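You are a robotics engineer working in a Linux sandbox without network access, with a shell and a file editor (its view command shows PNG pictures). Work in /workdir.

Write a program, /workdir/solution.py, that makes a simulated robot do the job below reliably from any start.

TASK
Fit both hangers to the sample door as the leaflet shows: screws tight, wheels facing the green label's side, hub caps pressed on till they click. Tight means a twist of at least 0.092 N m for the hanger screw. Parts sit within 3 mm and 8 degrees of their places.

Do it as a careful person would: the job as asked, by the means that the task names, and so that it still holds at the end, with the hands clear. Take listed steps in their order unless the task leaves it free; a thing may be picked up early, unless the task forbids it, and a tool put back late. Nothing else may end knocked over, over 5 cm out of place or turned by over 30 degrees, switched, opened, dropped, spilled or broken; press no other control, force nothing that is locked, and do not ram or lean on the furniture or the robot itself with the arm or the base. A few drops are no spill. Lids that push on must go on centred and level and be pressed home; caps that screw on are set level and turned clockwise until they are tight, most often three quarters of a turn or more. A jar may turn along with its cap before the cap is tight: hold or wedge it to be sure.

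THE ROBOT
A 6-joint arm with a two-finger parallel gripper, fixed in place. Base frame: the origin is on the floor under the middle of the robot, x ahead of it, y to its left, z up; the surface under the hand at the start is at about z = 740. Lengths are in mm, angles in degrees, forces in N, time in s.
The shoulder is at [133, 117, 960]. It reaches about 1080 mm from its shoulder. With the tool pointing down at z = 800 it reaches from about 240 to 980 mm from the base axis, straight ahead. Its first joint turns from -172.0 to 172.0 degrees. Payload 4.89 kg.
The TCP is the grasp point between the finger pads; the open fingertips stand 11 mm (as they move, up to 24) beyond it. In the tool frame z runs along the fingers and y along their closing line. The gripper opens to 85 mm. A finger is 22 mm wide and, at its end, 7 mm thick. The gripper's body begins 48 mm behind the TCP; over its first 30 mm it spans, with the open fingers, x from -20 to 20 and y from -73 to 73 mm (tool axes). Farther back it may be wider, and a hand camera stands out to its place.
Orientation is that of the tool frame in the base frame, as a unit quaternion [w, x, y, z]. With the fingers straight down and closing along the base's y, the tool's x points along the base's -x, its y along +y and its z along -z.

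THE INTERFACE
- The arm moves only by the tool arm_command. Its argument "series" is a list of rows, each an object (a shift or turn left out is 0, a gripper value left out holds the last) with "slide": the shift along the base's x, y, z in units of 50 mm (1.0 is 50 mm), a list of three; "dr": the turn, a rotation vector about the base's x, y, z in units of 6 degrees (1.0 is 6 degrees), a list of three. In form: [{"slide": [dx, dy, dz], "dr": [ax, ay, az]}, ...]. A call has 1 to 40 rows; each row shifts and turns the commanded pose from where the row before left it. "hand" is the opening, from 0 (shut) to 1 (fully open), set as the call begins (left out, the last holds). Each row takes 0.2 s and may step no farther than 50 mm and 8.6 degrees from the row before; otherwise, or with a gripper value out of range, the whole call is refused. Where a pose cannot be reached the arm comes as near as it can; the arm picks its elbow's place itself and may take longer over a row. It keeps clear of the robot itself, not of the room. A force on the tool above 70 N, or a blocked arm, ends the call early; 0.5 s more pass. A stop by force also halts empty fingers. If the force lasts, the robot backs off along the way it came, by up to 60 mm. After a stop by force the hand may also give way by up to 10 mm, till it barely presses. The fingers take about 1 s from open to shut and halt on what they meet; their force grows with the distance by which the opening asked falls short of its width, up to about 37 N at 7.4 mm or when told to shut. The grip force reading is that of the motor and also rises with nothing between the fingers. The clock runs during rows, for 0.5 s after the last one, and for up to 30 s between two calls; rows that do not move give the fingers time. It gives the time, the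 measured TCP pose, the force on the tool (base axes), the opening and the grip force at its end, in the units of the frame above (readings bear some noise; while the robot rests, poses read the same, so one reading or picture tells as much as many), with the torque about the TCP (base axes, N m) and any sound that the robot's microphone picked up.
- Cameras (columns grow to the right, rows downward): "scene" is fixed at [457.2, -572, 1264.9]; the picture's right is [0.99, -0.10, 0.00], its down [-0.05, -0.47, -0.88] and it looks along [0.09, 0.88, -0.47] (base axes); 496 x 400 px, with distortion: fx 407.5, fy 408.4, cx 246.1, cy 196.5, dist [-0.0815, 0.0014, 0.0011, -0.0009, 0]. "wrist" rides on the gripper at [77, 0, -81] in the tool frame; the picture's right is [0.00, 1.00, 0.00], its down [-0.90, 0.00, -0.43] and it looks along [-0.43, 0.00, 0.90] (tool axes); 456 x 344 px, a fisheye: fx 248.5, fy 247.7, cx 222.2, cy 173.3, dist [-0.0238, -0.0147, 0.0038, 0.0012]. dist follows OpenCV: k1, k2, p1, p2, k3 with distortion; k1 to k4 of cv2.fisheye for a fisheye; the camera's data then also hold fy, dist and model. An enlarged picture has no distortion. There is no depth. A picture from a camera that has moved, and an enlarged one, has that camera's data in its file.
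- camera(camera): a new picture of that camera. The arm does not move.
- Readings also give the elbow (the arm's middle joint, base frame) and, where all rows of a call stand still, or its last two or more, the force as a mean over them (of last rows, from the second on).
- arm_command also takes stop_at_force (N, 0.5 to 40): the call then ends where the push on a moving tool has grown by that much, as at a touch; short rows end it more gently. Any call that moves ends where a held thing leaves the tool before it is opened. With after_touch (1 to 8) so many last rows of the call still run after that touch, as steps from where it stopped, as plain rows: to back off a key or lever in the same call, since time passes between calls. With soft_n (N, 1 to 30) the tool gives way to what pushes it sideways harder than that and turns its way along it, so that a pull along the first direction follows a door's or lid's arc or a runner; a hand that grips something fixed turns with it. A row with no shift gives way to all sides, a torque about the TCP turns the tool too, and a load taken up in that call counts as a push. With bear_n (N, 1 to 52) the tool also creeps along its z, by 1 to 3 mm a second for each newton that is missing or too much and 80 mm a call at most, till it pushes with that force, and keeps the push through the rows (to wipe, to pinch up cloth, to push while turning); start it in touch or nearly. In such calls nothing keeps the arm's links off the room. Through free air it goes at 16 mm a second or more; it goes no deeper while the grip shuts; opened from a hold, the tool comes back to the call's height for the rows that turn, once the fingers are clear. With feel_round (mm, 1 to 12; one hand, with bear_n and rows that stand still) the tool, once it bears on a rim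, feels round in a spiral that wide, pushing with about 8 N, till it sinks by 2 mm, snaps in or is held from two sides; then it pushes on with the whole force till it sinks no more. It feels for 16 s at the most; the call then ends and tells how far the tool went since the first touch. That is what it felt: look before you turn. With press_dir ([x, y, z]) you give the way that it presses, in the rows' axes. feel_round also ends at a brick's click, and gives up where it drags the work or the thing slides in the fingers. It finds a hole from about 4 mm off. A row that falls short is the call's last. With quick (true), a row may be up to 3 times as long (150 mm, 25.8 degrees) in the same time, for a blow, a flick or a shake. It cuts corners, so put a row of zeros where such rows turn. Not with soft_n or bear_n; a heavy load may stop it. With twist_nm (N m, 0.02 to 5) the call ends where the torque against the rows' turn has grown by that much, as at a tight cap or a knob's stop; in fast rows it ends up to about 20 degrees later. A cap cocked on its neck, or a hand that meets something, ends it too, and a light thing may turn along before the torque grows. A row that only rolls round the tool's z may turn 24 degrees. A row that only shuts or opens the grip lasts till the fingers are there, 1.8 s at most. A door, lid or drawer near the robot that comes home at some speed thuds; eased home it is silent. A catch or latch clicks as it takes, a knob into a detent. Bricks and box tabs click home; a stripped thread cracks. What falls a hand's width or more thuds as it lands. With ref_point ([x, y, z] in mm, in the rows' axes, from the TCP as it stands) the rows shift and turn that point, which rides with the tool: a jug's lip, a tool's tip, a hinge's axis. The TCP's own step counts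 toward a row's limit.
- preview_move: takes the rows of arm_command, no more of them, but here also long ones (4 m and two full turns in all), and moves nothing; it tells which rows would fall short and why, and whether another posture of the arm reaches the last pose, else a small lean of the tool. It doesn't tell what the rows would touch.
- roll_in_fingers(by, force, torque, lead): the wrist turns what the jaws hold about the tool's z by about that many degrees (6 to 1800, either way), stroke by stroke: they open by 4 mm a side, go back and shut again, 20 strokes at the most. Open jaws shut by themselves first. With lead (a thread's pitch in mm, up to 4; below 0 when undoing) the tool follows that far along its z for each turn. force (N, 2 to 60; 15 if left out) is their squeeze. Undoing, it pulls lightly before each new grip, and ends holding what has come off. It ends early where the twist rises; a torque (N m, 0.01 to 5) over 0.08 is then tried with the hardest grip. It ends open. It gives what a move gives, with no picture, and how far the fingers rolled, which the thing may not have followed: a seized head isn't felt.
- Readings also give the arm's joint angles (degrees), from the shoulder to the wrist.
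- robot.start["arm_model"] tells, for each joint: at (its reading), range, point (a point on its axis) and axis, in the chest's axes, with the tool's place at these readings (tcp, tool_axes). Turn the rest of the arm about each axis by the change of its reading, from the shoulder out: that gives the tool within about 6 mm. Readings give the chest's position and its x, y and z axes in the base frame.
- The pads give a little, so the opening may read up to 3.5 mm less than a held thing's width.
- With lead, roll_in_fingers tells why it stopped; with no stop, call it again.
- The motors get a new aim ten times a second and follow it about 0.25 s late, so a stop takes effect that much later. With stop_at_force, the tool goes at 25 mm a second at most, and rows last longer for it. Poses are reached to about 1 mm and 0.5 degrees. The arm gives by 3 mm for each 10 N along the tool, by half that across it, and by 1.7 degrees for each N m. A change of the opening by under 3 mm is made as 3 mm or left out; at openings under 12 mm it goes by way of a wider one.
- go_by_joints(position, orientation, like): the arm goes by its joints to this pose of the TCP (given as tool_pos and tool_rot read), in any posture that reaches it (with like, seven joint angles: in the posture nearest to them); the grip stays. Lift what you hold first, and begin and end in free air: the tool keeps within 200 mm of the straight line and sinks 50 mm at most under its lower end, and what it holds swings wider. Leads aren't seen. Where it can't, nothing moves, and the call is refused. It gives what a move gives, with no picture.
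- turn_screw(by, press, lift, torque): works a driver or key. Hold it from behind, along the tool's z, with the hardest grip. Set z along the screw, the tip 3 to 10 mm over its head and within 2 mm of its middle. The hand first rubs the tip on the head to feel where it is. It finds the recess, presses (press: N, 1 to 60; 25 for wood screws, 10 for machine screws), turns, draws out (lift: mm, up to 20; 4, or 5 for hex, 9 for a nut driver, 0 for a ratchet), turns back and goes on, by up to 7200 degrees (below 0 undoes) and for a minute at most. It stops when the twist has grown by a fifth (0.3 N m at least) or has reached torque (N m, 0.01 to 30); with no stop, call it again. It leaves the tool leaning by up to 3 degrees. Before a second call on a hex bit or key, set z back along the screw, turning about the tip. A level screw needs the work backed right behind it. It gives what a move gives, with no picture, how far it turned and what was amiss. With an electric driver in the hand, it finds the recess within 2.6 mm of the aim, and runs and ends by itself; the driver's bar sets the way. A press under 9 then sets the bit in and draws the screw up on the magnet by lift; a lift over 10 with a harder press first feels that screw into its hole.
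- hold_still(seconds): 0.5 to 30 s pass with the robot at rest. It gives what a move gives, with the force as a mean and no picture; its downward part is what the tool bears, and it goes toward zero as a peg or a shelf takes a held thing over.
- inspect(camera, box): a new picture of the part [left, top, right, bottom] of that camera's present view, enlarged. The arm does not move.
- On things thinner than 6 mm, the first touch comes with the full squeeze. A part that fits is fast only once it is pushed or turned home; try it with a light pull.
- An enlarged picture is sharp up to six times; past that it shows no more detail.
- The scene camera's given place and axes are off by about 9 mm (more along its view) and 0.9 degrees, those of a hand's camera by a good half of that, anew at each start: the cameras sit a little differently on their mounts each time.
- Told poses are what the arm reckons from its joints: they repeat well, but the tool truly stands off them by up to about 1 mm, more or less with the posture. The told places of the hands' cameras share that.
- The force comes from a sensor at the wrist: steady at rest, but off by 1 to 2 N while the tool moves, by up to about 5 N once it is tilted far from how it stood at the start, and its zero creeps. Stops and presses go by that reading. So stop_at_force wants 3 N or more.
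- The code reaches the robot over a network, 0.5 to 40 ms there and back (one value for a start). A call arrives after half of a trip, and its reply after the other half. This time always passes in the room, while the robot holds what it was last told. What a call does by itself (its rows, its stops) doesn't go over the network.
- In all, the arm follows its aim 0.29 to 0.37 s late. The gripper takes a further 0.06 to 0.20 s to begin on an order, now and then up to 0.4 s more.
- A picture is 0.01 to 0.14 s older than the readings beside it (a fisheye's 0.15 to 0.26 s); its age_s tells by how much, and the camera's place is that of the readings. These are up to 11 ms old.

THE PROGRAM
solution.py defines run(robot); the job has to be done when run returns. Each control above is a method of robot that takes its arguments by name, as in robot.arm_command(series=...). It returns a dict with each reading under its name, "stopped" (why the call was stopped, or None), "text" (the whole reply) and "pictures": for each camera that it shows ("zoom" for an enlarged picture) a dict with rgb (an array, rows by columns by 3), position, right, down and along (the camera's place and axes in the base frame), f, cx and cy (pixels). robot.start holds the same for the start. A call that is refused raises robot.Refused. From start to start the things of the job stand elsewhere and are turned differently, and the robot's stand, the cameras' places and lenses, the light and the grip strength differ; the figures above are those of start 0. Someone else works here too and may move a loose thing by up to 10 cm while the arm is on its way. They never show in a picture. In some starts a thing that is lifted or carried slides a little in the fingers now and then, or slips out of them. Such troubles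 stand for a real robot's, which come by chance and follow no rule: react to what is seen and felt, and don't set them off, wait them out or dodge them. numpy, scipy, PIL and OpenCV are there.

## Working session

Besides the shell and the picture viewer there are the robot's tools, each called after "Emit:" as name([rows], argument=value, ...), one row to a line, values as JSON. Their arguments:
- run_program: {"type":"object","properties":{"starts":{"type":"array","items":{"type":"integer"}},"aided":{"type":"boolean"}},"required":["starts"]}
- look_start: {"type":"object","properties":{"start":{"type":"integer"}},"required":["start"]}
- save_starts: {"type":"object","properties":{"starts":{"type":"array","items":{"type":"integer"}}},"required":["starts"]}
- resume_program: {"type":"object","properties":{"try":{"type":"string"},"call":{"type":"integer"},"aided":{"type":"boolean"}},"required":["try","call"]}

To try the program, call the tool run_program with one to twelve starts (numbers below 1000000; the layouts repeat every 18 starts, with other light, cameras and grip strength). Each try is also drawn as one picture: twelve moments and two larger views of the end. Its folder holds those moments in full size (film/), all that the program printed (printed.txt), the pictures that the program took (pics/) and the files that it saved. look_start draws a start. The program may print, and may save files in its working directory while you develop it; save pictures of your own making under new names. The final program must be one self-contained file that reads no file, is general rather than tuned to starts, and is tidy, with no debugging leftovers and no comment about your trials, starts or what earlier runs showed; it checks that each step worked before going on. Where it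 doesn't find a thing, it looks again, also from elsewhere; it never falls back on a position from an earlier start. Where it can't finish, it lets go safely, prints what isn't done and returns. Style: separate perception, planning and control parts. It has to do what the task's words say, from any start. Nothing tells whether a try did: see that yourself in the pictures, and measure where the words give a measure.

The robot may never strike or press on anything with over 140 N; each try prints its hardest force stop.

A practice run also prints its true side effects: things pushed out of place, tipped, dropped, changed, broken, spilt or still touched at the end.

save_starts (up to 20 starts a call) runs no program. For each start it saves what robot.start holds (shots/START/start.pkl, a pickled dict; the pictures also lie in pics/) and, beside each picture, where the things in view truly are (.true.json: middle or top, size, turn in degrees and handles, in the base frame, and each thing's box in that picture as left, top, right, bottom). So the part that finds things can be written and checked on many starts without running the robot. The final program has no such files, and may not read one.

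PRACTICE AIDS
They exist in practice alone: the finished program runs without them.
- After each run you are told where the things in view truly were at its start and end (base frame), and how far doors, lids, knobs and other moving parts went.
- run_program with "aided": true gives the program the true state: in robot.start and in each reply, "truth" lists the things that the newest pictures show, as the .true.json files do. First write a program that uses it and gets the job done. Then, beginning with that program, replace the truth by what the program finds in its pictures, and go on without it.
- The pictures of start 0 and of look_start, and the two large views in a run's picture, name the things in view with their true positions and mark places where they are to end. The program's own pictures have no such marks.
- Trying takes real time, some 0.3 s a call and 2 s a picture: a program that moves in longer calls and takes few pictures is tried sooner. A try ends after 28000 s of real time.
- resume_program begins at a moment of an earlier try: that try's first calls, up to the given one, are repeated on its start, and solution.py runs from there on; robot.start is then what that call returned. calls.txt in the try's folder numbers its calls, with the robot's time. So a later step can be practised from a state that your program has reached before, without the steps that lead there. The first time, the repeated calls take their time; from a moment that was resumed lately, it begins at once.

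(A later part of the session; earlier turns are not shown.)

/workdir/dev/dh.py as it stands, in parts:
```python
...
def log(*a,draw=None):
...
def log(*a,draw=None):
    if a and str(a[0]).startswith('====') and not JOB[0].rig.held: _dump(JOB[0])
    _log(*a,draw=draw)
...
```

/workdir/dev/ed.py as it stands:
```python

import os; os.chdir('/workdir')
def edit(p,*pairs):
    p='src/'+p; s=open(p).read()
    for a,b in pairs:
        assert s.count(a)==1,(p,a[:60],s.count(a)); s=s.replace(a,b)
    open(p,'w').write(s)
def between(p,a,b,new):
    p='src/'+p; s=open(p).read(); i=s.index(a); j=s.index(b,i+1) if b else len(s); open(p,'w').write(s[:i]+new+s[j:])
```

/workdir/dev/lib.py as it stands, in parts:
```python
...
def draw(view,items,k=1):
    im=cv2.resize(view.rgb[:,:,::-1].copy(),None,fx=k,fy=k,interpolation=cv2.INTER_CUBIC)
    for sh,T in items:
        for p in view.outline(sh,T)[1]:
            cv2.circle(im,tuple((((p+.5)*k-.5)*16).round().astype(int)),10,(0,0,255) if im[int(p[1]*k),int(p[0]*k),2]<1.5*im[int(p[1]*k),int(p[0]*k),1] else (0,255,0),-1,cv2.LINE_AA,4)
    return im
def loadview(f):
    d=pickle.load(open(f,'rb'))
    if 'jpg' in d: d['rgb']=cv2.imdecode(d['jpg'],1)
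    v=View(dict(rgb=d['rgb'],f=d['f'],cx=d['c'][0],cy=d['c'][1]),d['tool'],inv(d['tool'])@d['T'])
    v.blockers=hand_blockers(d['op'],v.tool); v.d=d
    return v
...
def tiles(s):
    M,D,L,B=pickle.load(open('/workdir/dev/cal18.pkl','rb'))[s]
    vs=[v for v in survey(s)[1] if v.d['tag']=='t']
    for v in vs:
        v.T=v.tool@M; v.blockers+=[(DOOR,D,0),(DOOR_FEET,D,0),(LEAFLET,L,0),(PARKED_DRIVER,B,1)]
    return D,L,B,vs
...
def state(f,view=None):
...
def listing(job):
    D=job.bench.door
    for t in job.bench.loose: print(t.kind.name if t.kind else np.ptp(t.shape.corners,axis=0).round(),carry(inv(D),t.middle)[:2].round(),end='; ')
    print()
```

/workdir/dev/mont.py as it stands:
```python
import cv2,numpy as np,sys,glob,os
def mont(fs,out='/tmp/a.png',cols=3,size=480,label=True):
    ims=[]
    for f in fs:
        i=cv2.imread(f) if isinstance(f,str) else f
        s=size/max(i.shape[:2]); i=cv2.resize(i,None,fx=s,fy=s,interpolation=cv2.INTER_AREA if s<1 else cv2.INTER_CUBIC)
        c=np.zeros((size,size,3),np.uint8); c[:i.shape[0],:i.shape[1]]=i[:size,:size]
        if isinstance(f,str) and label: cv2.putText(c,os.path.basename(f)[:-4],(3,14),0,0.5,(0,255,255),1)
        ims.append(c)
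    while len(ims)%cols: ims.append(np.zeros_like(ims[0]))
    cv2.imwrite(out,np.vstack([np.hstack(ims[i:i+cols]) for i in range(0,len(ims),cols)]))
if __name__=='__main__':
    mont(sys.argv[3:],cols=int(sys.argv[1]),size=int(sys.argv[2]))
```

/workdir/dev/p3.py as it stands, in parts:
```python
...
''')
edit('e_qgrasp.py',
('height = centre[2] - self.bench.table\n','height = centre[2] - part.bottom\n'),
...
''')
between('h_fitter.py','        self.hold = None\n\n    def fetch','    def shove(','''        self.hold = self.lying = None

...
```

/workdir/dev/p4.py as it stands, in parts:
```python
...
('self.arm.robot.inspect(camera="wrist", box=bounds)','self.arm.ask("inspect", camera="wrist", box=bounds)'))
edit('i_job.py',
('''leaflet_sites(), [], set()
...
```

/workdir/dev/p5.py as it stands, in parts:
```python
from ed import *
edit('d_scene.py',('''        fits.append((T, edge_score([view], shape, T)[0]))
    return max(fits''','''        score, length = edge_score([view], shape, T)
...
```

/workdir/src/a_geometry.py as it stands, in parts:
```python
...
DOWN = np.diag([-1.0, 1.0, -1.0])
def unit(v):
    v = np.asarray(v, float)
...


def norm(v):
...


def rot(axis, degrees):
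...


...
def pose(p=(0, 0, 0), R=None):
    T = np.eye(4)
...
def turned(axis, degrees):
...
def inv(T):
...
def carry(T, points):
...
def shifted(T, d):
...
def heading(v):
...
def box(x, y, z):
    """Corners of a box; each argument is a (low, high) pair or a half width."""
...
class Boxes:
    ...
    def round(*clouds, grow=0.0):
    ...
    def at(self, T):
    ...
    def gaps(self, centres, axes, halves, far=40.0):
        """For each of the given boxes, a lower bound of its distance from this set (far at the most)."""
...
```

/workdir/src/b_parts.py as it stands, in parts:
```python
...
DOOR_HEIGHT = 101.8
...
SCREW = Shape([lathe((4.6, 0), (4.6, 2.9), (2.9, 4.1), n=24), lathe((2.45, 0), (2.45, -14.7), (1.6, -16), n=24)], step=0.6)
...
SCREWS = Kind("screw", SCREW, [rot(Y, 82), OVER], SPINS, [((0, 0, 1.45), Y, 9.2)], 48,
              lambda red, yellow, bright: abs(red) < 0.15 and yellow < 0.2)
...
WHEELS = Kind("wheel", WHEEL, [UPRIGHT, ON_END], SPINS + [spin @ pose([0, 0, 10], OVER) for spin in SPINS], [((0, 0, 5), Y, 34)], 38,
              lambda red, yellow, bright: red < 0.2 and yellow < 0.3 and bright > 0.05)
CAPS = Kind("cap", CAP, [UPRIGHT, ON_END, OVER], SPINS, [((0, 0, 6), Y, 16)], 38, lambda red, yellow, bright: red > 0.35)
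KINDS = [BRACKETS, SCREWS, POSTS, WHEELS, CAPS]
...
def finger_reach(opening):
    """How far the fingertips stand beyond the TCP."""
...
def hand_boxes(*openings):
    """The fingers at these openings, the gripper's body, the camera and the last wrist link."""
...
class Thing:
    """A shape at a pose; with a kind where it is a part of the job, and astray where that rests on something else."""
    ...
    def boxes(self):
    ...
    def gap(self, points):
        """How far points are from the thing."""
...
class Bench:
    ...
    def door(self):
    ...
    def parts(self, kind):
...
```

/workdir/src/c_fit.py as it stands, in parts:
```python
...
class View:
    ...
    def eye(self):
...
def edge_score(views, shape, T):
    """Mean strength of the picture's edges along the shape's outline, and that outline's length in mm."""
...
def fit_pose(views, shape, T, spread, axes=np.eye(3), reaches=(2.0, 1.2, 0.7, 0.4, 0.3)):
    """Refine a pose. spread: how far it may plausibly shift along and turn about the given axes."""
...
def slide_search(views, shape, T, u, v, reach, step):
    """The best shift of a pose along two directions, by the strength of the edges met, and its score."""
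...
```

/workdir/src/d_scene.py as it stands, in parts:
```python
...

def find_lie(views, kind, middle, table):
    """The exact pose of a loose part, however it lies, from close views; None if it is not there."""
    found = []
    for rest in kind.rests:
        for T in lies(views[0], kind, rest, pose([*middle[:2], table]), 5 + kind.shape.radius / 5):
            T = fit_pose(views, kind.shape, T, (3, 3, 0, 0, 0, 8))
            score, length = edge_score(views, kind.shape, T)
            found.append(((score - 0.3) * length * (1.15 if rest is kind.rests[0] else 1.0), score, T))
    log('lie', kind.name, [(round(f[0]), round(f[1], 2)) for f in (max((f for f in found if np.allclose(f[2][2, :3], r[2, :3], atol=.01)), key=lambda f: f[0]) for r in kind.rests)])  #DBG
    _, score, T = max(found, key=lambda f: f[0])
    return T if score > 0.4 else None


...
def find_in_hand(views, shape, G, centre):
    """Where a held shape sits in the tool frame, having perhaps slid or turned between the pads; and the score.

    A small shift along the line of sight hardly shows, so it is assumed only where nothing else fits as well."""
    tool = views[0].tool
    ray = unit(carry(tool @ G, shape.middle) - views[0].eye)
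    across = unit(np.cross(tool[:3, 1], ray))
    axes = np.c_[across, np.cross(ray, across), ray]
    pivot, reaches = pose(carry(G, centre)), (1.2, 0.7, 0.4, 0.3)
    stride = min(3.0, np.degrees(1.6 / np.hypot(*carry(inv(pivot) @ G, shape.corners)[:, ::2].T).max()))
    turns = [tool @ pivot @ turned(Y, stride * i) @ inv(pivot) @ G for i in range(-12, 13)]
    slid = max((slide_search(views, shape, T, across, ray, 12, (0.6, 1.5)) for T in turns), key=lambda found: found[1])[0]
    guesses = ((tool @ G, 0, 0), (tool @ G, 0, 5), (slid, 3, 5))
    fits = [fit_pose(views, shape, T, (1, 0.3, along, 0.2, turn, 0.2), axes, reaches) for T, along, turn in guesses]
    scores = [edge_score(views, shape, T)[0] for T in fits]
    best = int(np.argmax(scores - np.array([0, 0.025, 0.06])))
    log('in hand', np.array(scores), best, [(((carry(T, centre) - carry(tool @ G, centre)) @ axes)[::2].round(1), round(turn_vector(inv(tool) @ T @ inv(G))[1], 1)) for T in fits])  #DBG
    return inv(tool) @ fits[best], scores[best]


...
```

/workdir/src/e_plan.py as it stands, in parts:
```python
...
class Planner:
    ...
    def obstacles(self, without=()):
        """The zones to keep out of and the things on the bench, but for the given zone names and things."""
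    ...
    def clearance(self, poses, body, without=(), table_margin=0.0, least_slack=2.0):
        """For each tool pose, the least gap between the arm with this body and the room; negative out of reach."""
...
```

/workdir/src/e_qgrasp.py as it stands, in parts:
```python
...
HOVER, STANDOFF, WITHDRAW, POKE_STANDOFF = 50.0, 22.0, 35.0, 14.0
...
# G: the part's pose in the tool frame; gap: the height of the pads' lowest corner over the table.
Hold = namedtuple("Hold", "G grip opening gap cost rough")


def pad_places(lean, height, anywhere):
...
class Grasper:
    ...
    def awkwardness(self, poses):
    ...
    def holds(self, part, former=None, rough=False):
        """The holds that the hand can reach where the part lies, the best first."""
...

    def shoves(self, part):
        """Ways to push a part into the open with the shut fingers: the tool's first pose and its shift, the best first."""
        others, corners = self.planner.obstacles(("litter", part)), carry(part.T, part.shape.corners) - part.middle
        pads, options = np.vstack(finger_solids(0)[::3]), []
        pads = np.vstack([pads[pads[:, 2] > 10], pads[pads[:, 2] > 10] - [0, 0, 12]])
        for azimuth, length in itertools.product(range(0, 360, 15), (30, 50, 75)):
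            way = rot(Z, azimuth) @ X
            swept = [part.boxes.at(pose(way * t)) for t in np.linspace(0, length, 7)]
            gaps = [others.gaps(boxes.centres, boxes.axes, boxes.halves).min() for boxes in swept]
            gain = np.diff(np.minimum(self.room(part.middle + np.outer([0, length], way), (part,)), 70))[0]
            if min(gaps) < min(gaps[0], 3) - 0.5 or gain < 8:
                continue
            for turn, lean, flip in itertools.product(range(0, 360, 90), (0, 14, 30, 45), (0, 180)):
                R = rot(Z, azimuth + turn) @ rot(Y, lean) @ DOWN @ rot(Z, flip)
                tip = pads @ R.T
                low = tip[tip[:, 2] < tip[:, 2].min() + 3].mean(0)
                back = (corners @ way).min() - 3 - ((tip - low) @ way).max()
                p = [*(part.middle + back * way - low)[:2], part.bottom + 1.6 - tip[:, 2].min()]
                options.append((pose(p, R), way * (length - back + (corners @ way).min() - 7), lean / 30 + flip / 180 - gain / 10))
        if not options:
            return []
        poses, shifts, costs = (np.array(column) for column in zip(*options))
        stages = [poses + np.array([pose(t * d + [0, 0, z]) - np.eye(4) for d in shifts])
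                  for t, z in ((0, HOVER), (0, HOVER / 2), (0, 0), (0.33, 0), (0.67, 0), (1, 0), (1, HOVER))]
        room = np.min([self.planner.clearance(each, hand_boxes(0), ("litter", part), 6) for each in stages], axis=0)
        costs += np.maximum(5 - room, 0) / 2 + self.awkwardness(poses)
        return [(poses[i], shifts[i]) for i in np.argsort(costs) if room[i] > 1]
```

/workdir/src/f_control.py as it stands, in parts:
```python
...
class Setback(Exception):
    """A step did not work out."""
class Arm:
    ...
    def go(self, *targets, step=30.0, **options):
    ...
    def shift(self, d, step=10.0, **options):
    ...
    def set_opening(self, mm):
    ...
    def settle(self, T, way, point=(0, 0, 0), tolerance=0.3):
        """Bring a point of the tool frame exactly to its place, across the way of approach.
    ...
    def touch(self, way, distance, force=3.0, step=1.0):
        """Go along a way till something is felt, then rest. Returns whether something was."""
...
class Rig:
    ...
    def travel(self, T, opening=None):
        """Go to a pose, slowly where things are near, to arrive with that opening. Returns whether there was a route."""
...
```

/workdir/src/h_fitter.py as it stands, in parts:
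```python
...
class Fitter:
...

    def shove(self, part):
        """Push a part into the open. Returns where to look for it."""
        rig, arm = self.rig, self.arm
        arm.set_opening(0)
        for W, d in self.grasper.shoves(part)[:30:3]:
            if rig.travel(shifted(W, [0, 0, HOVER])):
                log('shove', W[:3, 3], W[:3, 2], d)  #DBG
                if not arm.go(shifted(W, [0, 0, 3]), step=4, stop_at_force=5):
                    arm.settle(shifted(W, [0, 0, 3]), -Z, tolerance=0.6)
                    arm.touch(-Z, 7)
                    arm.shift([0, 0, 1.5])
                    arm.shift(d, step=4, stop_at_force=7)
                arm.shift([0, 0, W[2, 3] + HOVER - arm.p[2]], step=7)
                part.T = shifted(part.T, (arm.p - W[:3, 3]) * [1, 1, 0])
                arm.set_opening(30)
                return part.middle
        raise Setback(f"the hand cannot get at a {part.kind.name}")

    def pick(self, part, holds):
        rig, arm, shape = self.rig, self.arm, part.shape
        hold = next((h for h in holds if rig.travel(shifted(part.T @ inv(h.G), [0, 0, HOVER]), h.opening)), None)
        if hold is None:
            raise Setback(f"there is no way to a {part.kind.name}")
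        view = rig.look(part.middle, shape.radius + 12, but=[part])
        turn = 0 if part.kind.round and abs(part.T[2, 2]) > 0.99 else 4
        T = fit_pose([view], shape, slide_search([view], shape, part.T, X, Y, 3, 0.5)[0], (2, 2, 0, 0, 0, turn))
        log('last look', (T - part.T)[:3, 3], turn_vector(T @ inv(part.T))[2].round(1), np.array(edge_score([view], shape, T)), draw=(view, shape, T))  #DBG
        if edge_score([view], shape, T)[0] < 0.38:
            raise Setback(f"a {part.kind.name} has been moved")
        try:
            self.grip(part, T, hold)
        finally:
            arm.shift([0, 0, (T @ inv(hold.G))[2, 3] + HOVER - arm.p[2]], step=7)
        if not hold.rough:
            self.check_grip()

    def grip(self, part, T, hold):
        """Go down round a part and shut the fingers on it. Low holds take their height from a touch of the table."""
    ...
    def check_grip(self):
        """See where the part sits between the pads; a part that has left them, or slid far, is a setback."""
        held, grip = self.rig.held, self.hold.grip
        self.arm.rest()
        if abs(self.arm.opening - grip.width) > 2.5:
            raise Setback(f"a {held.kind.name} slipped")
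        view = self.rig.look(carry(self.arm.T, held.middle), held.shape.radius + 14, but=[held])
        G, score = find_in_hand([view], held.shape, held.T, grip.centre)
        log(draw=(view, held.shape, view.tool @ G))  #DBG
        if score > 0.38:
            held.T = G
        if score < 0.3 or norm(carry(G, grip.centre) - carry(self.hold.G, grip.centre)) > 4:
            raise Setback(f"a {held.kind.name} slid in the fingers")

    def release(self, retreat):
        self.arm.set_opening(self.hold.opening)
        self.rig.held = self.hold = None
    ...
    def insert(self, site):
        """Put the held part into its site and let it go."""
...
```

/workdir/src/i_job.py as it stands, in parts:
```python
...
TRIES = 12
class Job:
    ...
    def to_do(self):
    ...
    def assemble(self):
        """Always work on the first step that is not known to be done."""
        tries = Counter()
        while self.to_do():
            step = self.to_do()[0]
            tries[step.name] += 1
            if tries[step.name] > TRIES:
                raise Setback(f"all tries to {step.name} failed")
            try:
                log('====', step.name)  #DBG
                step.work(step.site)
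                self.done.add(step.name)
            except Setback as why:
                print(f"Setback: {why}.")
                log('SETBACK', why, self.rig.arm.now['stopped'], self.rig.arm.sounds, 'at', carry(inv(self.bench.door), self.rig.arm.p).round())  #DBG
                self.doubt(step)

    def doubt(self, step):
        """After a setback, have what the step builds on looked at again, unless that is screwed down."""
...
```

```bash
cd /workdir && ls runs | tail -14 && d=runs/045_start14 && grep -n -E "====|SETBACK|in hand|last look|lie|holds|gripped|table|truth-est" $d/log.txt | cut -c1-220 | sed -n 1,70p
```

```text
044_start8
044_start9
045_start12
045_start13
045_start14
045_start15
045_start16
045_start17
045_start19
045_start22
045_start23
045_start24
045_start26
045_start27
33:[89] ==== fit the left bracket
34:[98] lie bracket [(522, 0.8), (30, 0.34), (-28, 0.25), (9, 0.32)]
35:[98] holds bracket [232.   6. -88.] 34 {'lean': 0, 'az': -180, 'camup': True, 'w': 26, 'op': 38.0, 'cost': 0.0} staging None
36:[103] last look [ 1.52 -1.59  0.  ] -0.2 [  0.02 462.2 ]
37:[103]       truth-est bracket [17.4 84.5 -0.4] tool [86.  -6.6  0.8]
38:[103] SETBACK a bracket has been moved None [] at [232.   7. -18.]
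39:[103] ==== fit the left bracket
42:[113] lie bracket [(583, 0.8), (-4, 0.3), (20, 0.33), (-2, 0.3)]
43:[113] holds bracket [316. -13. -88.] 20 {'lean': 12, 'az': -142, 'camup': False, 'w': 26, 'op': 38.0, 'cost': 3.0} staging None
44:[117] last look [-0.54 -0.45  0.  ] -0.0 [  0.83 464.19]
45:[121] gripped 26.0 [ 0.06  0.07 -0.01]
46:[124] in hand [0.81 0.82 0.83] 0 [([-0.2,  0. ], -0.0), ([-0.2, -0. ], -0.0), ([-0.4,  1.2], -0.6)]
48:[126] SETBACK a move was cut short stopped in row 7: the held thing left the tool; the commanded pose is now the measured one ['heard: thud'] at [314. -11. 102.]
49:[126] ==== fit the left bracket
53:[142] lie bracket [(601, 0.82), (-17, 0.28), (22, 0.33), (4, 0.31)]
54:[142] holds bracket [316. -22. -88.] 38 {'lean': 12, 'az': -150, 'camup': True, 'w': 26, 'op': 38.0, 'cost': 2.1} staging None
55:[148] last look [-0.46 -0.26  0.  ] -0.1 [  0.82 434.97]
56:[153] gripped 26.0 [-0.12  0.25  0.39]
57:[156] in hand [0.81 0.8  0.81] 0 [([-0.3, -0. ], 0.0), ([-0.2, -0. ], -0.7), ([-0.3,  0.4], -0.4)]
58:[166] in hand [0.79 0.79 0.8 ] 0 [([-0.1, -0. ], 0.0), ([ 0.1, -0. ], -0.8), ([0.1, 0.8], -0.4)]
62:[181] ==== fit the right bracket
63:[190] lie bracket [(512, 0.81), (15, 0.32), (-22, 0.26), (17, 0.34)]
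64:[190] holds bracket [273.  83. -88.] 82 {'lean': 0, 'az': -180, 'camup': True, 'w': 26, 'op': 38.0, 'cost': -0.0} staging None
65:[194] last look [ 0.12 -0.14  0.  ] -0.0 [  0.84 462.25]
66:[203] gripped 26.0 [ 0.32 -0.33  0.7 ]
67:[206] in hand [0.82 0.82 0.82] 0 [([-0.2, -0. ], 0.0), ([-0.1, -0.1], -1.4), ([-0.2,  0.6], -1.0)]
68:[215] in hand [0.74 0.76 0.77] 0 [([ 0.1, -0. ], -0.0), ([ 0. , -0.1], -1.2), ([-0. ,  0.7], -0.7)]
72:[236] ==== fit the left bracket's left screw
73:[245] lie screw [(63, 0.63), (1, 0.3)]
74:[245] holds screw [-15.  56. -98.] 2 {'lean': 52, 'az': 156, 'camup': True, 'w': 9.2, 'op': 21.2, 'cost': 1.4} staging None
75:[251] last look [ 0.26 -0.16  0.  ] 0.6 [ 0.6 82.8]
76:[262] table 0.08 rise 1.04
77:[264] gripped 8.8 [-0.2  -0.24 -0.18]
78:[267] in hand [0.53 0.54 0.5 ] 0 [([-0.2, -0. ], 0.0), ([-0.2, -0.1], -0.7), ([-0. , 13.6], 12.4)]
79:[277] in hand [0.6  0.58 0.58] 0 [([ 0.1, -0. ], 0.0), ([ 0.1, -0.2], -1.3), ([ 0.2, 14.3], 14.7)]
83:[290] ==== fit the left bracket's right screw
84:[299] lie screw [(61, 0.62), (-1, 0.29)]
85:[299] holds screw [-56. 121. -98.] 6 {'lean': 52, 'az': 144, 'camup': True, 'w': 9.2, 'op': 21.2, 'cost': 1.3} staging None
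86:[303] last look [ 0.13 -0.15  0.  ] -0.0 [ 0.55 82.39]
87:[307] table 0.08 rise 1.04
88:[309] gripped 8.8 [-0.04 -0.34  0.14]
89:[312] in hand [0.64 0.65 0.64] 0 [([-0.1, -0. ], 0.0), ([-0.1, -0. ], -0.3), ([-0.1,  3.5], 2.0)]
90:[321] in hand [0.67 0.69 0.61] 0 [([-0., -0.], 0.0), ([ 0. , -0.1], -1.1), ([-0.7,  1.5], 9.2)]
94:[331] ==== fit the right bracket's left screw
95:[340] lie screw [(63, 0.61), (8, 0.35)]
96:[340] holds screw [-159.  100.  -98.] 0 [] staging ({'lean': 45, 'az': 179, 'camup': True, 'w': 9.2, 'op': 21.2, 'cost': 1.0}, [493.09, 329.85, 744.44], 0.0)
97:[345] last look [0.34 0.48 0.  ] 1.3 [ 0.49 82.54]
98:[357] table -0.02 rise 1.06
99:[359] gripped 8.8 [-0.31 -0.21 -0.21]
100:[362] in hand [0.5  0.49 0.5 ] 0 [([-0.2,  0. ], 0.0), ([-0.2, -0. ], 0.3), ([0.2, 5.2], 2.3)]
102:[364] SETBACK a move was cut short stopped in row 28: the held thing left the tool; the commanded pose is now the measured one [] at [-102.  132.  -26.]
103:[364] ==== fit the right bracket's left screw
107:[380] lie screw [(54, 0.59), (-9, 0.24)]
108:[380] holds screw [-120.   97.  -98.] 8 {'lean': 52, 'az': 173, 'camup': True, 'w': 9.2, 'op': 21.2, 'cost': 1.4} staging None
109:[385] last look [0.06 0.17 0.  ] -0.8 [ 0.64 82.43]
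110:[390] table 0.08 rise 1.04
111:[392] gripped 8.8 [-0.32  0.11 -0.2 ]
112:[395] in hand [0.62 0.61 0.63] 0 [([-0.1,  0. ], -0.0), ([-0.1, -0. ], -0.0), ([-0.1,  2.3], 0.5)]
113:[405] in hand [0.71 0.72 0.64] 0 [([-0.1,  0. ], -0.0), ([-0.1, -0.1], -0.6), ([-3.2,  6.4], 18.6)]
117:[414] ==== fit the right bracket's right screw
118:[423] lie screw [(55, 0.57), (-11, 0.23)]
119:[423] holds screw [-211.  134.  -98.] 4 {'lean': 12, 'az': -20, 'camup': True, 'w': 9.2, 'op': 21.2, 'cost': 5.9} staging ({'lean': 45, 'az': 160, 'camup': True, 'w': 9.2, 'op': 21.2, 'cost': 0.2}, [493.09, 329.85, 7
120:[427] last look [0.38 0.27 0.  ] -4.3 [ 0.51 82.54]
121:[431] table 0.08 rise 1.06
122:[433] gripped 8.8 [ 0.07 -0.16  0.22]
123:[436] in hand [0.5  0.5  0.54] 0 [([-0.3,  0. ], 0.0), ([-0.4,  0.1], -0.7), ([0.1, 4.9], 2.8)]
124:[453] lie screw [(34, 0.47), (-1, 0.3)]
125:[453] holds screw [-76. 145. -98.] 6 {'lean': 52, 'az': -69, 'camup': True, 'w': 9.2, 'op': 21.2, 'cost': 1.3} staging None
126:[458] last look [2.1  1.12 0.  ] 5.0 [ 0.41 82.43]
127:[464] table 0.08 rise 1.04
```

```bash
cd /workdir && d=runs/045_start14 && sed -n 117,150p $d/log.txt | cut -c1-260; ls $d | grep -E "^[ov]04[2-7]" | tr '\n' ' '; python dev/mont.py 4 400 $d/o0427.jpg $d/o0436.jpg $d/o0458.jpg $d/o0469.jpg
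```

```text
[414] ==== fit the right bracket's right screw
[423] lie screw [(55, 0.57), (-11, 0.23)]
[423] holds screw [-211.  134.  -98.] 4 {'lean': 12, 'az': -20, 'camup': True, 'w': 9.2, 'op': 21.2, 'cost': 5.9} staging ({'lean': 45, 'az': 160, 'camup': True, 'w': 9.2, 'op': 21.2, 'cost': 0.2}, [493.09, 329.85, 744.44], 0.0)
[427] last look [0.38 0.27 0.  ] -4.3 [ 0.51 82.54]
[431] table 0.08 rise 1.06
[433] gripped 8.8 [ 0.07 -0.16  0.22]
[436] in hand [0.5  0.5  0.54] 0 [([-0.3,  0. ], 0.0), ([-0.4,  0.1], -0.7), ([0.1, 4.9], 2.8)]
[453] lie screw [(34, 0.47), (-1, 0.3)]
[453] holds screw [-76. 145. -98.] 6 {'lean': 52, 'az': -69, 'camup': True, 'w': 9.2, 'op': 21.2, 'cost': 1.3} staging None
[458] last look [2.1  1.12 0.  ] 5.0 [ 0.41 82.43]
[464] table 0.08 rise 1.04
[466] gripped 9.2 [-0.1   0.08 -0.28]
[469] in hand [0.43 0.42 0.54] 2 [([-0.6,  0. ], -0.0), ([-0.6, -0.1], -0.5), ([-1.8, 13.7], -17.1)]
[469]       truth-est hanger screw [ 1.1 -1.8 16. ] tool [ 11.4   0.2 -11.5]
[469] SETBACK a screw slid in the fingers None [] at [-92. 136. -27.]
[469] ==== fit the right bracket's right screw
[470] SETBACK there is no place for a screw None [] at [-92. 136. -27.]
[470] ==== fit the right bracket's right screw
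[471] SETBACK there is no place for a screw None [] at [-92. 136. -27.]
[471] ==== fit the right bracket's right screw
[472] SETBACK there is no place for a screw None [] at [-92. 136. -27.]
[472] ==== fit the right bracket's right screw
[473] SETBACK there is no place for a screw None [] at [-92. 136. -27.]
[473] ==== fit the right bracket's right screw
[474] SETBACK there is no place for a screw None [] at [-92. 136. -27.]
[474] ==== fit the right bracket's right screw
[475] SETBACK there is no place for a screw None [] at [-92. 136. -27.]
[475] ==== fit the right bracket's right screw
[476] SETBACK there is no place for a screw None [] at [-92. 136. -27.]
[476] ==== fit the right bracket's right screw
[477] SETBACK there is no place for a screw None [] at [-92. 136. -27.]
[477] ==== fit the right bracket's right screw
[478] SETBACK there is no place for a screw None [] at [-92. 136. -27.]
[478] ==== fit the right bracket's right screw
o0427.jpg o0436.jpg o0458.jpg o0469.jpg v0423.pkl v0427.pkl v0436.pkl v0448.pkl v0449.pkl v0453.pkl v0458.pkl v0469.pkl 
```

View /tmp/a.png

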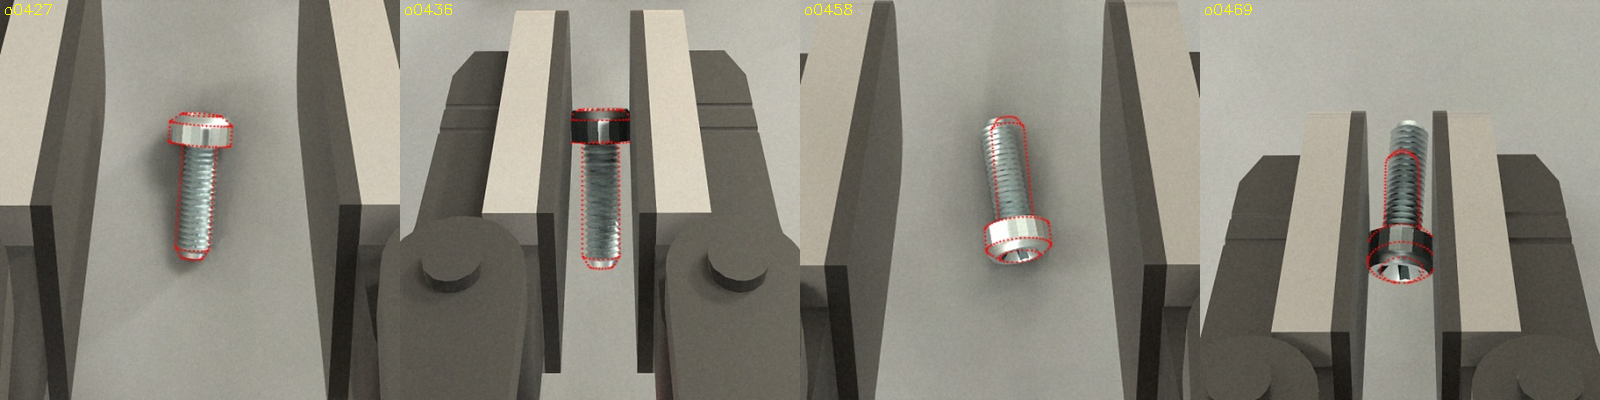

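```bash
cd /workdir && cat > /tmp/t1.py <<'E'
import sys; sys.path.insert(0,'/workdir/dev')
from lib import *
d='/workdir/runs/045_start14/'
job=state(d+'s0414.pkl'); table=job.bench.table
vs=[loadview(d+f'v{n:04d}.pkl') for n in (449,453,458)]
T=find_lie(vs[:2],SCREWS,np.array([493.09, 329.85, 744.44]),table)
print(heading(T[:3,2]),T[:3,3],[edge_score([v],SCREW,T) for v in vs])
mid=carry(T,SCREW.middle)
for v in vs:
  out=[]
  for a in range(-16,17,2):
    P=pose(mid)@turned(Z,a)@pose(-mid)@T
    P,s=slide_search([v],SCREW,P,X,Y,3,0.25)
    F=fit_pose([v],SCREW,P,(2,2,0,0,0,4))
    F2=fit_pose([v],SCREW,P,(2,2,0,0,0,4),reaches=(0.7,0.4,0.3))
    out.append((a,round(s,2),round(heading(F[:3,2])-heading(T[:3,2])),round(edge_score([v],SCREW,F)[0],2),round(heading(F2[:3,2])-heading(T[:3,2])),round(edge_score([v],SCREW,F2)[0],2)))
  print(out)
mont([draw(v,[(SCREW,T)]) for v in vs],3,450)
E
sed -n 1,30p dev/mont.py; python /tmp/t1.py 2>&1 | sed 's/np.float64//g'
```

```text
import cv2,numpy as np,sys,glob,os
def mont(fs,out='/tmp/a.png',cols=3,size=480,label=True):
    ims=[]
    for f in fs:
        i=cv2.imread(f) if isinstance(f,str) else f
        s=size/max(i.shape[:2]); i=cv2.resize(i,None,fx=s,fy=s,interpolation=cv2.INTER_AREA if s<1 else cv2.INTER_CUBIC)
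        c=np.zeros((size,size,3),np.uint8); c[:i.shape[0],:i.shape[1]]=i[:size,:size]
        if isinstance(f,str) and label: cv2.putText(c,os.path.basename(f)[:-4],(3,14),0,0.5,(0,255,255),1)
        ims.append(c)
    while len(ims)%cols: ims.append(np.zeros_like(ims[0]))
    cv2.imwrite(out,np.vstack([np.hstack(ims[i:i+cols]) for i in range(0,len(ims),cols)]))
if __name__=='__main__':
    mont(sys.argv[3:],cols=int(sys.argv[1]),size=int(sys.argv[2]))
-57.12008332677715 [493.71 329.52 744.44] [((0.49144899921776636), (85.35151549329208)), ((0.6602198424595089), (89.4645029724909)), ((0.5233269795148359), (82.39366963037368))]
[(-16, 0.35, -15, (0.41), -14, (0.41)), (-14, 0.36, -14, (0.41), -14, (0.41)), (-12, 0.37, -10, (0.45), -10, (0.44)), (-10, 0.39, -8, (0.49), -9, (0.46)), (-8, 0.43, -6, (0.52), -8, (0.49)), (-6, 0.44, -5, (0.51), -5, (0.51)), (-4, 0.45, -2, (0.52), -3, (0.52)), (-2, 0.48, -1, (0.54), -1, (0.54)), (0, 0.47, -1, (0.54), -1, (0.54)), (2, 0.45, -1, (0.54), -1, (0.54)), (4, 0.41, -1, (0.53), 0, (0.51)), (6, 0.39, 0, (0.52), 4, (0.49)), (8, 0.37, 0, (0.51), 7, (0.46)), (10, 0.34, 2, (0.51), 8, (0.45)), (12, 0.32, 7, (0.44), 13, (0.38)), (14, 0.3, 15, (0.36), 15, (0.36)), (16, 0.29, 14, (0.36), 16, (0.35))]
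[(-16, 0.4, -15, (0.49), -16, (0.49)), (-14, 0.43, -14, (0.51), -14, (0.51)), (-12, 0.42, -9, (0.55), -12, (0.51)), (-10, 0.47, -9, (0.56), -9, (0.56)), (-8, 0.48, -6, (0.56), -8, (0.57)), (-6, 0.48, -4, (0.58), -6, (0.57)), (-4, 0.49, -2, (0.65), -2, (0.65)), (-2, 0.58, -2, (0.66), -2, (0.66)), (0, 0.56, -1, (0.66), -1, (0.66)), (2, 0.5, -1, (0.66), -1, (0.66)), (4, 0.48, 2, (0.63), 2, (0.62)), (6, 0.43, 3, (0.61), 4, (0.61)), (8, 0.4, 3, (0.6), 5, (0.57)), (10, 0.35, 4, (0.6), 7, (0.52)), (12, 0.33, 11, (0.42), 12, (0.41)), (14, 0.31, 12, (0.4), 13, (0.39)), (16, 0.28, 14, (0.39), 16, (0.36))]
[(-16, 0.22, -14, (0.34), -15, (0.34)), (-14, 0.25, -11, (0.36), -14, (0.35)), (-12, 0.26, -4, (0.54), -10, (0.36)), (-10, 0.28, -3, (0.55), -8, (0.39)), (-8, 0.31, -2, (0.54), -6, (0.48)), (-6, 0.35, -2, (0.54), -2, (0.54)), (-4, 0.38, -2, (0.54), -2, (0.54)), (-2, 0.45, -2, (0.54), -2, (0.54)), (0, 0.42, -1, (0.54), -1, (0.54)), (2, 0.35, -1, (0.55), -1, (0.55)), (4, 0.31, 1, (0.43), 4, (0.39)), (6, 0.28, -1, (0.55), 4, (0.42)), (8, 0.25, 0, (0.51), 5, (0.39)), (10, 0.24, 2, (0.47), 8, (0.33)), (12, 0.22, 5, (0.39), 10, (0.32)), (14, 0.21, 12, (0.3), 14, (0.28)), (16, 0.21, 16, (0.28), 17, (0.27))]
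Traceback (most recent call last):
  File "/tmp/t1.py", line 18, in <module>
    mont([draw(v,[(SCREW,T)]) for v in vs],3,450)
    ~~~~^^^^^^^^^^^^^^^^^^^^^^^^^^^^^^^^^^^^^^^^^
  File "/workdir/dev/mont.py", line 11, in mont
    cv2.imwrite(out,np.vstack([np.hstack(ims[i:i+cols]) for i in range(0,len(ims),cols)]))
    ~~~~~~~~~~~^^^^^^^^^^^^^^^^^^^^^^^^^^^^^^^^^^^^^^^^^^^^^^^^^^^^^^^^^^^^^^^^^^^^^^^^^^^
cv2.error: OpenCV(4.12.0) :-1: error: (-5:Bad argument) in function 'imwrite'
> Overload resolution failed:
>  - Expected 'filename' to be a str or path-like object
>  - Expected 'filename' to be a str or path-like object
```

```bash
cd /workdir && cat > /tmp/e.py <<'E'
import sys; sys.path.insert(0,'/workdir/dev')
from ed import *
edit('d_scene.py',
('''def find_lie(views, kind, middle, table):''','''def refine_lie(views, kind, T):
    """The best fit among the poses that lie a little shifted and turned from this one."""
    pivot, free = pose(carry(T, kind.shape.middle)), not (kind.round and abs(T[2, 2]) > 0.99)
    turns = np.arange(-6, 7) * np.degrees(0.37 / kind.shape.radius) if free else [0]
    tries = [slide_search(views, kind.shape, pivot @ turned(Z, turn) @ inv(pivot) @ T, X, Y, 3, 0.4) for turn in turns]
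    return fit_pose(views, kind.shape, max(tries, key=lambda found: found[1])[0], (2, 2, 0, 0, 0, 3 * free), reaches=(1.2, 0.7, 0.4, 0.3))


def find_lie(views, kind, middle, table):'''),
('''    _, score, T = max(found, key=lambda f: f[0])
    return T if score > 0.4 else None
''','''    T = refine_lie(views, kind, max(found, key=lambda f: f[0])[2])
    return T if edge_score(views, kind.shape, T)[0] > 0.4 else None
'''),
('''    guesses = ((tool @ G, 0, 0), (tool @ G, 0, 5), (slid, 3, 5))
    fits = [fit_pose(views, shape, T, (1, 0.3, along, 0.2, turn, 0.2), axes, reaches) for T, along, turn in guesses]
''','''    guesses = ((tool @ G, 0, 0, 0.2), (tool @ G, 0, 5, askew), (slid, 3, 5, askew))
    fits = [fit_pose(views, shape, T, (1, 0.3, along, 0.2, turn, skew), axes, reaches) for T, along, turn, skew in guesses]
'''),
('''    pivot, reaches = pose(carry(G, centre)), (1.2, 0.7, 0.4, 0.3)
''','''    pivot, reaches, askew = pose(carry(G, centre)), (1.2, 0.7, 0.4, 0.3), 4 if shape is SCREW else 0.2
'''))
edit('h_fitter.py',
('''        turn = 0 if part.kind.round and abs(part.T[2, 2]) > 0.99 else 4
        T = fit_pose([view], shape, slide_search([view], shape, part.T, X, Y, 3, 0.5)[0], (2, 2, 0, 0, 0, turn))
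''','''        in_sight = edge_score([view], shape, part.T)[1] > 3 * shape.radius
        T = refine_lie([view], part.kind, part.T) if in_sight else part.T
'''),
('''        if edge_score([view], shape, T)[0] < 0.38:
            raise Setback(f"a {part.kind.name} has been moved")''','''        if in_sight and edge_score([view], shape, T)[0] < 0.38:
            raise Setback(f"a {part.kind.name} has been moved")'''),
('''        if score > 0.38:
            held.T = G
        if score < 0.3 or norm(carry(G, grip.centre) - carry(self.hold.G, grip.centre)) > 4:
            raise Setback(f"a {held.kind.name} slid in the fingers")
''','''        if score < 0.3 or norm(carry(G, grip.centre) - carry(self.hold.G, grip.centre)) > 4:
            raise Setback(f"a {held.kind.name} slid in the fingers")
        if score > 0.38:
            held.T = G
'''),
('''        for W, d in self.grasper.shoves(part)[:30:3]:
''','''        neighbours = [thing for thing in self.bench.loose if thing.kind and thing.gap(part.middle) < part.shape.radius + 20]
        for W, d in self.grasper.shoves(part)[:30:3] + self.grasper.shoves(part, neighbours)[:30:3]:
'''))
edit('e_qgrasp.py',
('''    def shoves(self, part):
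        """Ways to push a part into the open with the shut fingers: the tool's first pose and its shift, the best first."""
        others, corners = self.planner.obstacles(("litter", part)), carry(part.T, part.shape.corners) - part.middle
''','''    def shoves(self, part, along=()):
        """Ways to push a part into the open with the shut fingers, perhaps with other parts going along.

        Each is the tool's first pose and its shift, the best first."""
        moved, corners = (part, *along), carry(part.T, part.shape.corners) - part.middle
        others = self.planner.obstacles(("litter", *moved))
'''),
('''np.outer([0, length], way), (part,)), 70))[0]''','''np.outer([0, length], way), moved), 70))[0]'''),
('''        stages = [poses + np.array([pose(t * d + [0, 0, z]) - np.eye(4) for d in shifts])
                  for t, z in ((0, HOVER), (0, HOVER / 2), (0, 0), (0.33, 0), (0.67, 0), (1, 0), (1, HOVER))]
        room = np.min([self.planner.clearance(each, hand_boxes(0), ("litter", part), 6) for each in stages], axis=0)
''','''        room = np.inf
        for t, z in ((0, HOVER), (0, HOVER / 2), (0, 0), (0.33, 0), (0.67, 0), (1, 0), (1, HOVER)):
            stage = np.array([pose(t * d + [0, 0, z]) for d in shifts]) @ poses
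            room = np.minimum(room, self.planner.clearance(stage, hand_boxes(0), ("litter", *(moved if t else [part])), 6))
'''))
edit('i_job.py',
('''        tries = Counter()
        while self.to_do():
            step = self.to_do()[0]
            tries[step.name] += 1
            if tries[step.name] > TRIES:
                raise Setback(f"all tries to {step.name} failed")
''','''        failures = Counter()
        while self.to_do():
            step = self.to_do()[0]
            if failures[step.name] >= TRIES:
                raise Setback(f"all tries to {step.name} failed")
'''),
('''                self.doubt(step)
''','''                failures[step.name] += 1
                self.doubt(step)
'''))
E
python /tmp/e.py; grep -n "SETBACK" runs/045_start15/log.txt | head -8 | cut -c1-150; ls runs/045_start15/s*.pkl | tail -5
cat > /tmp/t1.py <<'E'
import sys; sys.path.insert(0,'/workdir/dev')
from lib import *
import time
f=sorted(glob.glob('/workdir/runs/045_start15/s*.pkl'))[-2]
job=state(f); listing(job); g=job.fitter.grasper
for part in job.bench.parts(WHEELS)+job.bench.parts(CAPS):
    nb=[t for t in job.bench.loose if t.kind and t.gap(part.middle)<part.shape.radius+20]
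    t=time.time(); a=g.shoves(part); b=g.shoves(part,nb)
    print(part.kind.name,len(g.holds(part,rough=True)),len(a),len(b),b[:1] and (carry(inv(job.bench.door),b[0][0][:3,3]),b[0][0][:3,2],b[0][1]@job.bench.door[:3,:3]),time.time()-t)
E
python /tmp/t1.py
```

```text
87:[268] SETBACK a move was cut short stopped in row 6: the held thing left the tool; the commanded pose is now the measured one [] at [-234.  129.  -
115:[351] SETBACK a screw slid in the fingers None [] at [-306.  141.  -24.]
219:[738] SETBACK a move was cut short stopped in row 15: the held thing left the tool; the commanded pose is now the measured one ['heard: thud'] at 
229:[759] SETBACK the hand cannot get at a wheel None ['heard: thud'] at [30. 61.  6.]
247:[817] SETBACK the hand cannot get at a wheel None [] at [30. 65.  6.]
254:[831] SETBACK the hand cannot get at a wheel None [] at [49. 61.  6.]
261:[845] SETBACK the hand cannot get at a wheel None [] at [50. 64.  6.]
271:[864] SETBACK the hand cannot get at a wheel None [] at [49. 65.  6.]
runs/045_start15/s0944.pkl
runs/045_start15/s0954.pkl
runs/045_start15/s0958.pkl
runs/045_start15/s0968.pkl
runs/045_start15/s0972.pkl
cap [228.  74.]; cap [61. 52.]; [118.  46.  30.] [-273.   65.]; [39. 44. 30.] [-471.   48.]; [ 28. 127.  30.] [-472.  -78.]; wheel [39. 52.]; 
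wheel 0 0 2 (array([ 10.47,  46.17, -75.5 ]), array([ 0.61,  0.35, -0.71]), array([29.02, 16.74,  0.  ])) 1.9215309619903564
cap 1498 641 641 (array([216.76,  93.41, -76.26]), array([ 0.,  0., -1.]), array([ 28.48, -49.37,   0.  ])) 1.9327950477600098
cap 0 0 14 (array([ 81.27,  50.55, -75.5 ]), array([ 0.61, -0.35, -0.71]), array([-67.97,  39.27,   0.  ])) 1.8285737037658691
```

```bash
cd /workdir && nproc && cat > /tmp/t2.py <<'E'
import sys; sys.path.insert(0,'/workdir/dev')
from lib import *
from multiprocessing import Pool
def one(seed):
    rng=np.random.default_rng(seed)
    s=rng.choice([12,13,14,15,16,17,19,22,23,24,26,27])
    f=sorted(glob.glob(f'/workdir/runs/045_start{s}/s*.pkl'))[0]
    job=state(f); b=job.bench; g=job.fitter.grasper; D=b.door
    kind=KINDS[seed%5]; rest=kind.rests[0 if rng.random()<.75 else rng.integers(len(kind.rests))]
    obs=job.rig.planner.obstacles(("litter",))
    while True:
        p=carry(D,[rng.uniform(-400,400),rng.uniform(-110,200),-DOOR_HEIGHT])
        part=Thing(kind.shape,pose(p,rot(Z,rng.uniform(0,360)))@rest,kind); B=part.boxes
        gap=obs.gaps(B.centres,B.axes,B.halves).min()
        if -0.5<gap<6: break
    near=min(b.things,key=lambda t:t.boxes.gaps(B.centres,B.axes,B.halves).min())
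    name=next((k for k,t in b.placed.items() if t is near),near.kind.name if near.kind else 'thing')
    b.loose.append(part)
    r=len(g.holds(part,rough=True)); a=bb=-1
    if not r:
        nb=[t for t in b.loose if t.kind and t.gap(part.middle)<part.shape.radius+20]
        a=len(g.shoves(part)); bb=len(g.shoves(part,nb))
    return s,kind.name,name,carry(inv(D),p)[:2].round(),r,a,bb
if __name__=='__main__':
    with Pool(4) as P: R=P.map(one,range(300))
    print(len(R),'no rough',sum(r[4]==0 for r in R),'stuck',sum(r[4]==0 and r[5]+r[6]==0 for r in R))
    for r in R:
        if r[4]==0: print(*r)
E
OMP_NUM_THREADS=1 timeout 560 python /tmp/t2.py
```

```text
2
300 no rough 28 stuck 23
17 screw feet [-157.   31.] 0 0 0
26 screw feet [162. -36.] 0 0 0
26 wheel feet [ 86. -43.] 0 0 0
19 screw thing [-246.   34.] 0 0 0
13 post wheel [ 11. -54.] 0 0 0
24 cap block [-247.  -72.] 0 0 0
24 post door [-203.  -24.] 0 0 0
27 screw door [ 4. 28.] 0 0 0
27 screw door [195.   3.] 0 0 0
16 wheel block [-178.  -43.] 0 0 0
15 screw screw [-197.   80.] 0 0 0
19 bracket leaflet [370. -83.] 0 4 4
27 screw door [156. -19.] 0 0 0
22 bracket door [198. -33.] 0 0 12
26 cap wheel [-79. -64.] 0 0 71
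13 screw door [-14.  24.] 0 0 0
23 cap feet [ 95. -40.] 0 0 0
13 screw screw [-50. -69.] 0 0 3
26 bracket door [171.  58.] 0 0 38
27 screw door [-96. -26.] 0 0 0
16 screw block [-283.  -85.] 0 0 0
16 wheel thing [-237.   13.] 0 0 0
26 wheel wheel [38. 43.] 0 0 0
27 cap door [184. -26.] 0 0 0
13 screw block [-282. -108.] 0 0 0
17 screw feet [161. -44.] 0 0 0
27 cap block [-253.  -76.] 0 0 0
22 cap feet [-164.  -48.] 0 0 0
```

```bash
cd /workdir && cat > /tmp/e.py <<'E'
import sys; sys.path.insert(0,'/workdir/dev')
from ed import *
between('e_qgrasp.py','    def shoves(self',None,'''    def ways_out(self, part, moved):
        """Shifts over the table that give a part more room, with their costs; the moved things go along."""
        others = self.planner.obstacles(("litter", *moved))
        for azimuth, length in itertools.product(range(0, 360, 15), (30, 50, 75)):
            d = rot(Z, azimuth) @ X * length
            swept = [part.boxes.at(pose(d * t)) for t in np.linspace(0, 1, 7)]
            gaps = [others.gaps(boxes.centres, boxes.axes, boxes.halves).min() for boxes in swept]
            gain = np.diff(np.minimum(self.room(np.array([part.middle, part.middle + d]), moved), 70))[0]
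            if min(gaps) > min(gaps[0], 3) - 0.5 and gain > 8:
                yield d, -gain / 10

    def shoves(self, part, along=()):
        """Ways to bring a part into the open with the shut fingers, behind it or on top of it; the best first."""
        corners, moved = carry(part.T, part.shape.corners) - part.middle, (part, *along)
        top = part.middle + corners[corners[:, 2] > corners[:, 2].max() - 0.5].mean(0)
        pads = np.vstack([box(11, 7.5, (finger_reach(0) - 12, finger_reach(0)))])
        shoves, costs = [], []
        for (d, cost), yaw, lean, flip in itertools.product(self.ways_out(part, moved), range(0, 360, 30), (0, 14, 30, 45), (0, 180)):
            R, way = self.bench.door[:3, :3] @ rot(Z, yaw) @ rot(Y, lean) @ DOWN @ rot(Z, flip), unit(d)
            tip = pads @ R.T
            low = tip[tip[:, 2] < tip[:, 2].min() + 0.1].mean(0)
            back = 3 + ((tip - low) @ way).max() - (corners @ way).min()
            shoves += [Shove(pose(np.r_[(part.middle - back * way)[:2], part.bottom + 1.6] - low, R), d + 4 * way, False),
                       Shove(pose(top - low, R), d, True)]
            costs += [cost + lean / 30 + flip / 180 + on_top * (top[2] - part.bottom) / 4 for on_top in (0, 1)]
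        shoves, costs = np.array(shoves + [None], object)[:-1], np.array(costs)
        poses, shifts = np.reshape([s.T for s in shoves], (-1, 4, 4)), np.reshape([s.shift for s in shoves], (-1, 3))
        free, room = np.arange(len(shoves)), np.full(len(shoves), np.inf)
        for t, z in ((0, 0), (0, HOVER / 2), (0, HOVER), (0.33, 0), (0.67, 0), (1, 0), (1, HOVER)):
            stage = poses[free]
            stage[:, :3, 3] += t * shifts[free] + z * Z
            room[free] = np.minimum(room[free], self.planner.clearance(stage, hand_boxes(0), ("litter", *(moved if t else [part])), 6))
            free = free[room[free] > 1]
        costs = costs[free] + np.maximum(5 - room[free], 0) / 2 + self.awkwardness(poses[free])
        return [shoves[i] for i in free[np.argsort(costs)]]
''')
edit('e_qgrasp.py',('''Hold = namedtuple("Hold", "G grip opening gap cost rough")
''','''Hold = namedtuple("Hold", "G grip opening gap cost rough")
Shove = namedtuple("Shove", "T shift on_top")
'''),("        shoves, costs = np.array(shoves + [None], object)[:-1], np.array(costs)\n",""),("costs = costs[free] +","costs = np.array(costs)[free] +"),
("pads = np.vstack([box(11, 7.5, (finger_reach(0) - 12, finger_reach(0)))])","pads = box(11, 7.5, (finger_reach(0) - 12, finger_reach(0)))"))
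between('h_fitter.py','    def shove(self, part):','    def pick(self','''    def shove(self, part):
        """Push or drag a part into the open, if need be with its neighbours. Returns where to look for it."""
        rig, arm = self.rig, self.arm
        neighbours = [thing for thing in self.bench.loose if thing.kind and thing.gap(part.middle) < part.shape.radius + 20]
        arm.set_opening(0)
        for W, d, on_top in (self.grasper.shoves(part) or self.grasper.shoves(part, neighbours))[:30:3]:
            if rig.travel(shifted(W, [0, 0, HOVER])):
                log('shove', W[:3, 3], W[:3, 2], d, on_top)  #DBG
                if not arm.go(shifted(W, [0, 0, 3]), step=4, stop_at_force=5):
                    arm.settle(shifted(W, [0, 0, 3]), -Z, tolerance=0.6)
                    arm.touch(-Z, 7)
                    arm.shift([0, 0, 0 if on_top else 1.5])
                    log('   at', (arm.T - W)[:3, 3], arm.force)  #DBG
                    arm.shift(d, step=4, stop_at_force=10)
                    log('   end', (arm.T - W)[:3, 3], arm.force, arm.now['stopped'])  #DBG
                arm.shift([0, 0, W[2, 3] + HOVER - arm.p[2]], step=7)
                part.T = shifted(part.T, (arm.p - W[:3, 3]) * [1, 1, 0])
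                arm.set_opening(30)
                return part.middle
        raise Setback(f"the hand cannot get at a {part.kind.name}")

''')
E
python /tmp/e.py; sed -i 's/a=len(g.shoves(part)); bb=len(g.shoves(part,nb))/t=time.time(); S=g.shoves(part); a=len(S); bb=len(g.shoves(part,nb)) if not S else 0; name+=f" top {sum(x.on_top for x in S)} {time.time()-t:.1f}s"/; s/^from multi/import time\nfrom multi/; s/Pool(4)/Pool(2)/' /tmp/t2.py; OMP_NUM_THREADS=1 timeout 570 python /tmp/t2.py
```

```text
300 no rough 28 stuck 13
17 screw feet top 0 0.5s [-157.   31.] 0 0 0
26 screw feet top 0 1.1s [162. -36.] 0 0 0
26 wheel feet top 79 0.4s [ 86. -43.] 0 79 0
19 screw thing top 40 0.7s [-246.   34.] 0 40 0
13 post wheel top 43 0.2s [ 11. -54.] 0 46 0
24 cap block top 0 1.4s [-247.  -72.] 0 0 0
24 post door top 0 0.3s [-203.  -24.] 0 2 0
27 screw door top 0 0.9s [ 4. 28.] 0 0 0
27 screw door top 32 0.5s [195.   3.] 0 32 0
16 wheel block top 0 0.2s [-178.  -43.] 0 0 0
15 screw screw top 206 0.5s [-197.   80.] 0 210 0
19 bracket leaflet top 36 0.3s [370. -83.] 0 54 0
27 screw door top 0 0.8s [156. -19.] 0 0 0
22 bracket door top 36 0.4s [198. -33.] 0 36 0
26 cap wheel top 181 0.6s [-79. -64.] 0 184 0
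13 screw door top 0 1.0s [-14.  24.] 0 0 0
23 cap feet top 50 0.3s [ 95. -40.] 0 50 0
13 screw screw top 254 0.8s [-50. -69.] 0 254 0
26 bracket door top 91 0.2s [171.  58.] 0 91 0
27 screw door top 0 1.0s [-96. -26.] 0 0 0
16 screw block top 0 1.8s [-283.  -85.] 0 0 0
16 wheel thing top 0 0.1s [-237.   13.] 0 0 0
26 wheel wheel top 0 0.3s [38. 43.] 0 0 65
27 cap door top 0 1.3s [184. -26.] 0 0 0
13 screw block top 0 1.6s [-282. -108.] 0 0 0
17 screw feet top 132 0.6s [161. -44.] 0 132 0
27 cap block top 0 2.2s [-253.  -76.] 0 0 0
22 cap feet top 31 0.7s [-164.  -48.] 0 31 0
```

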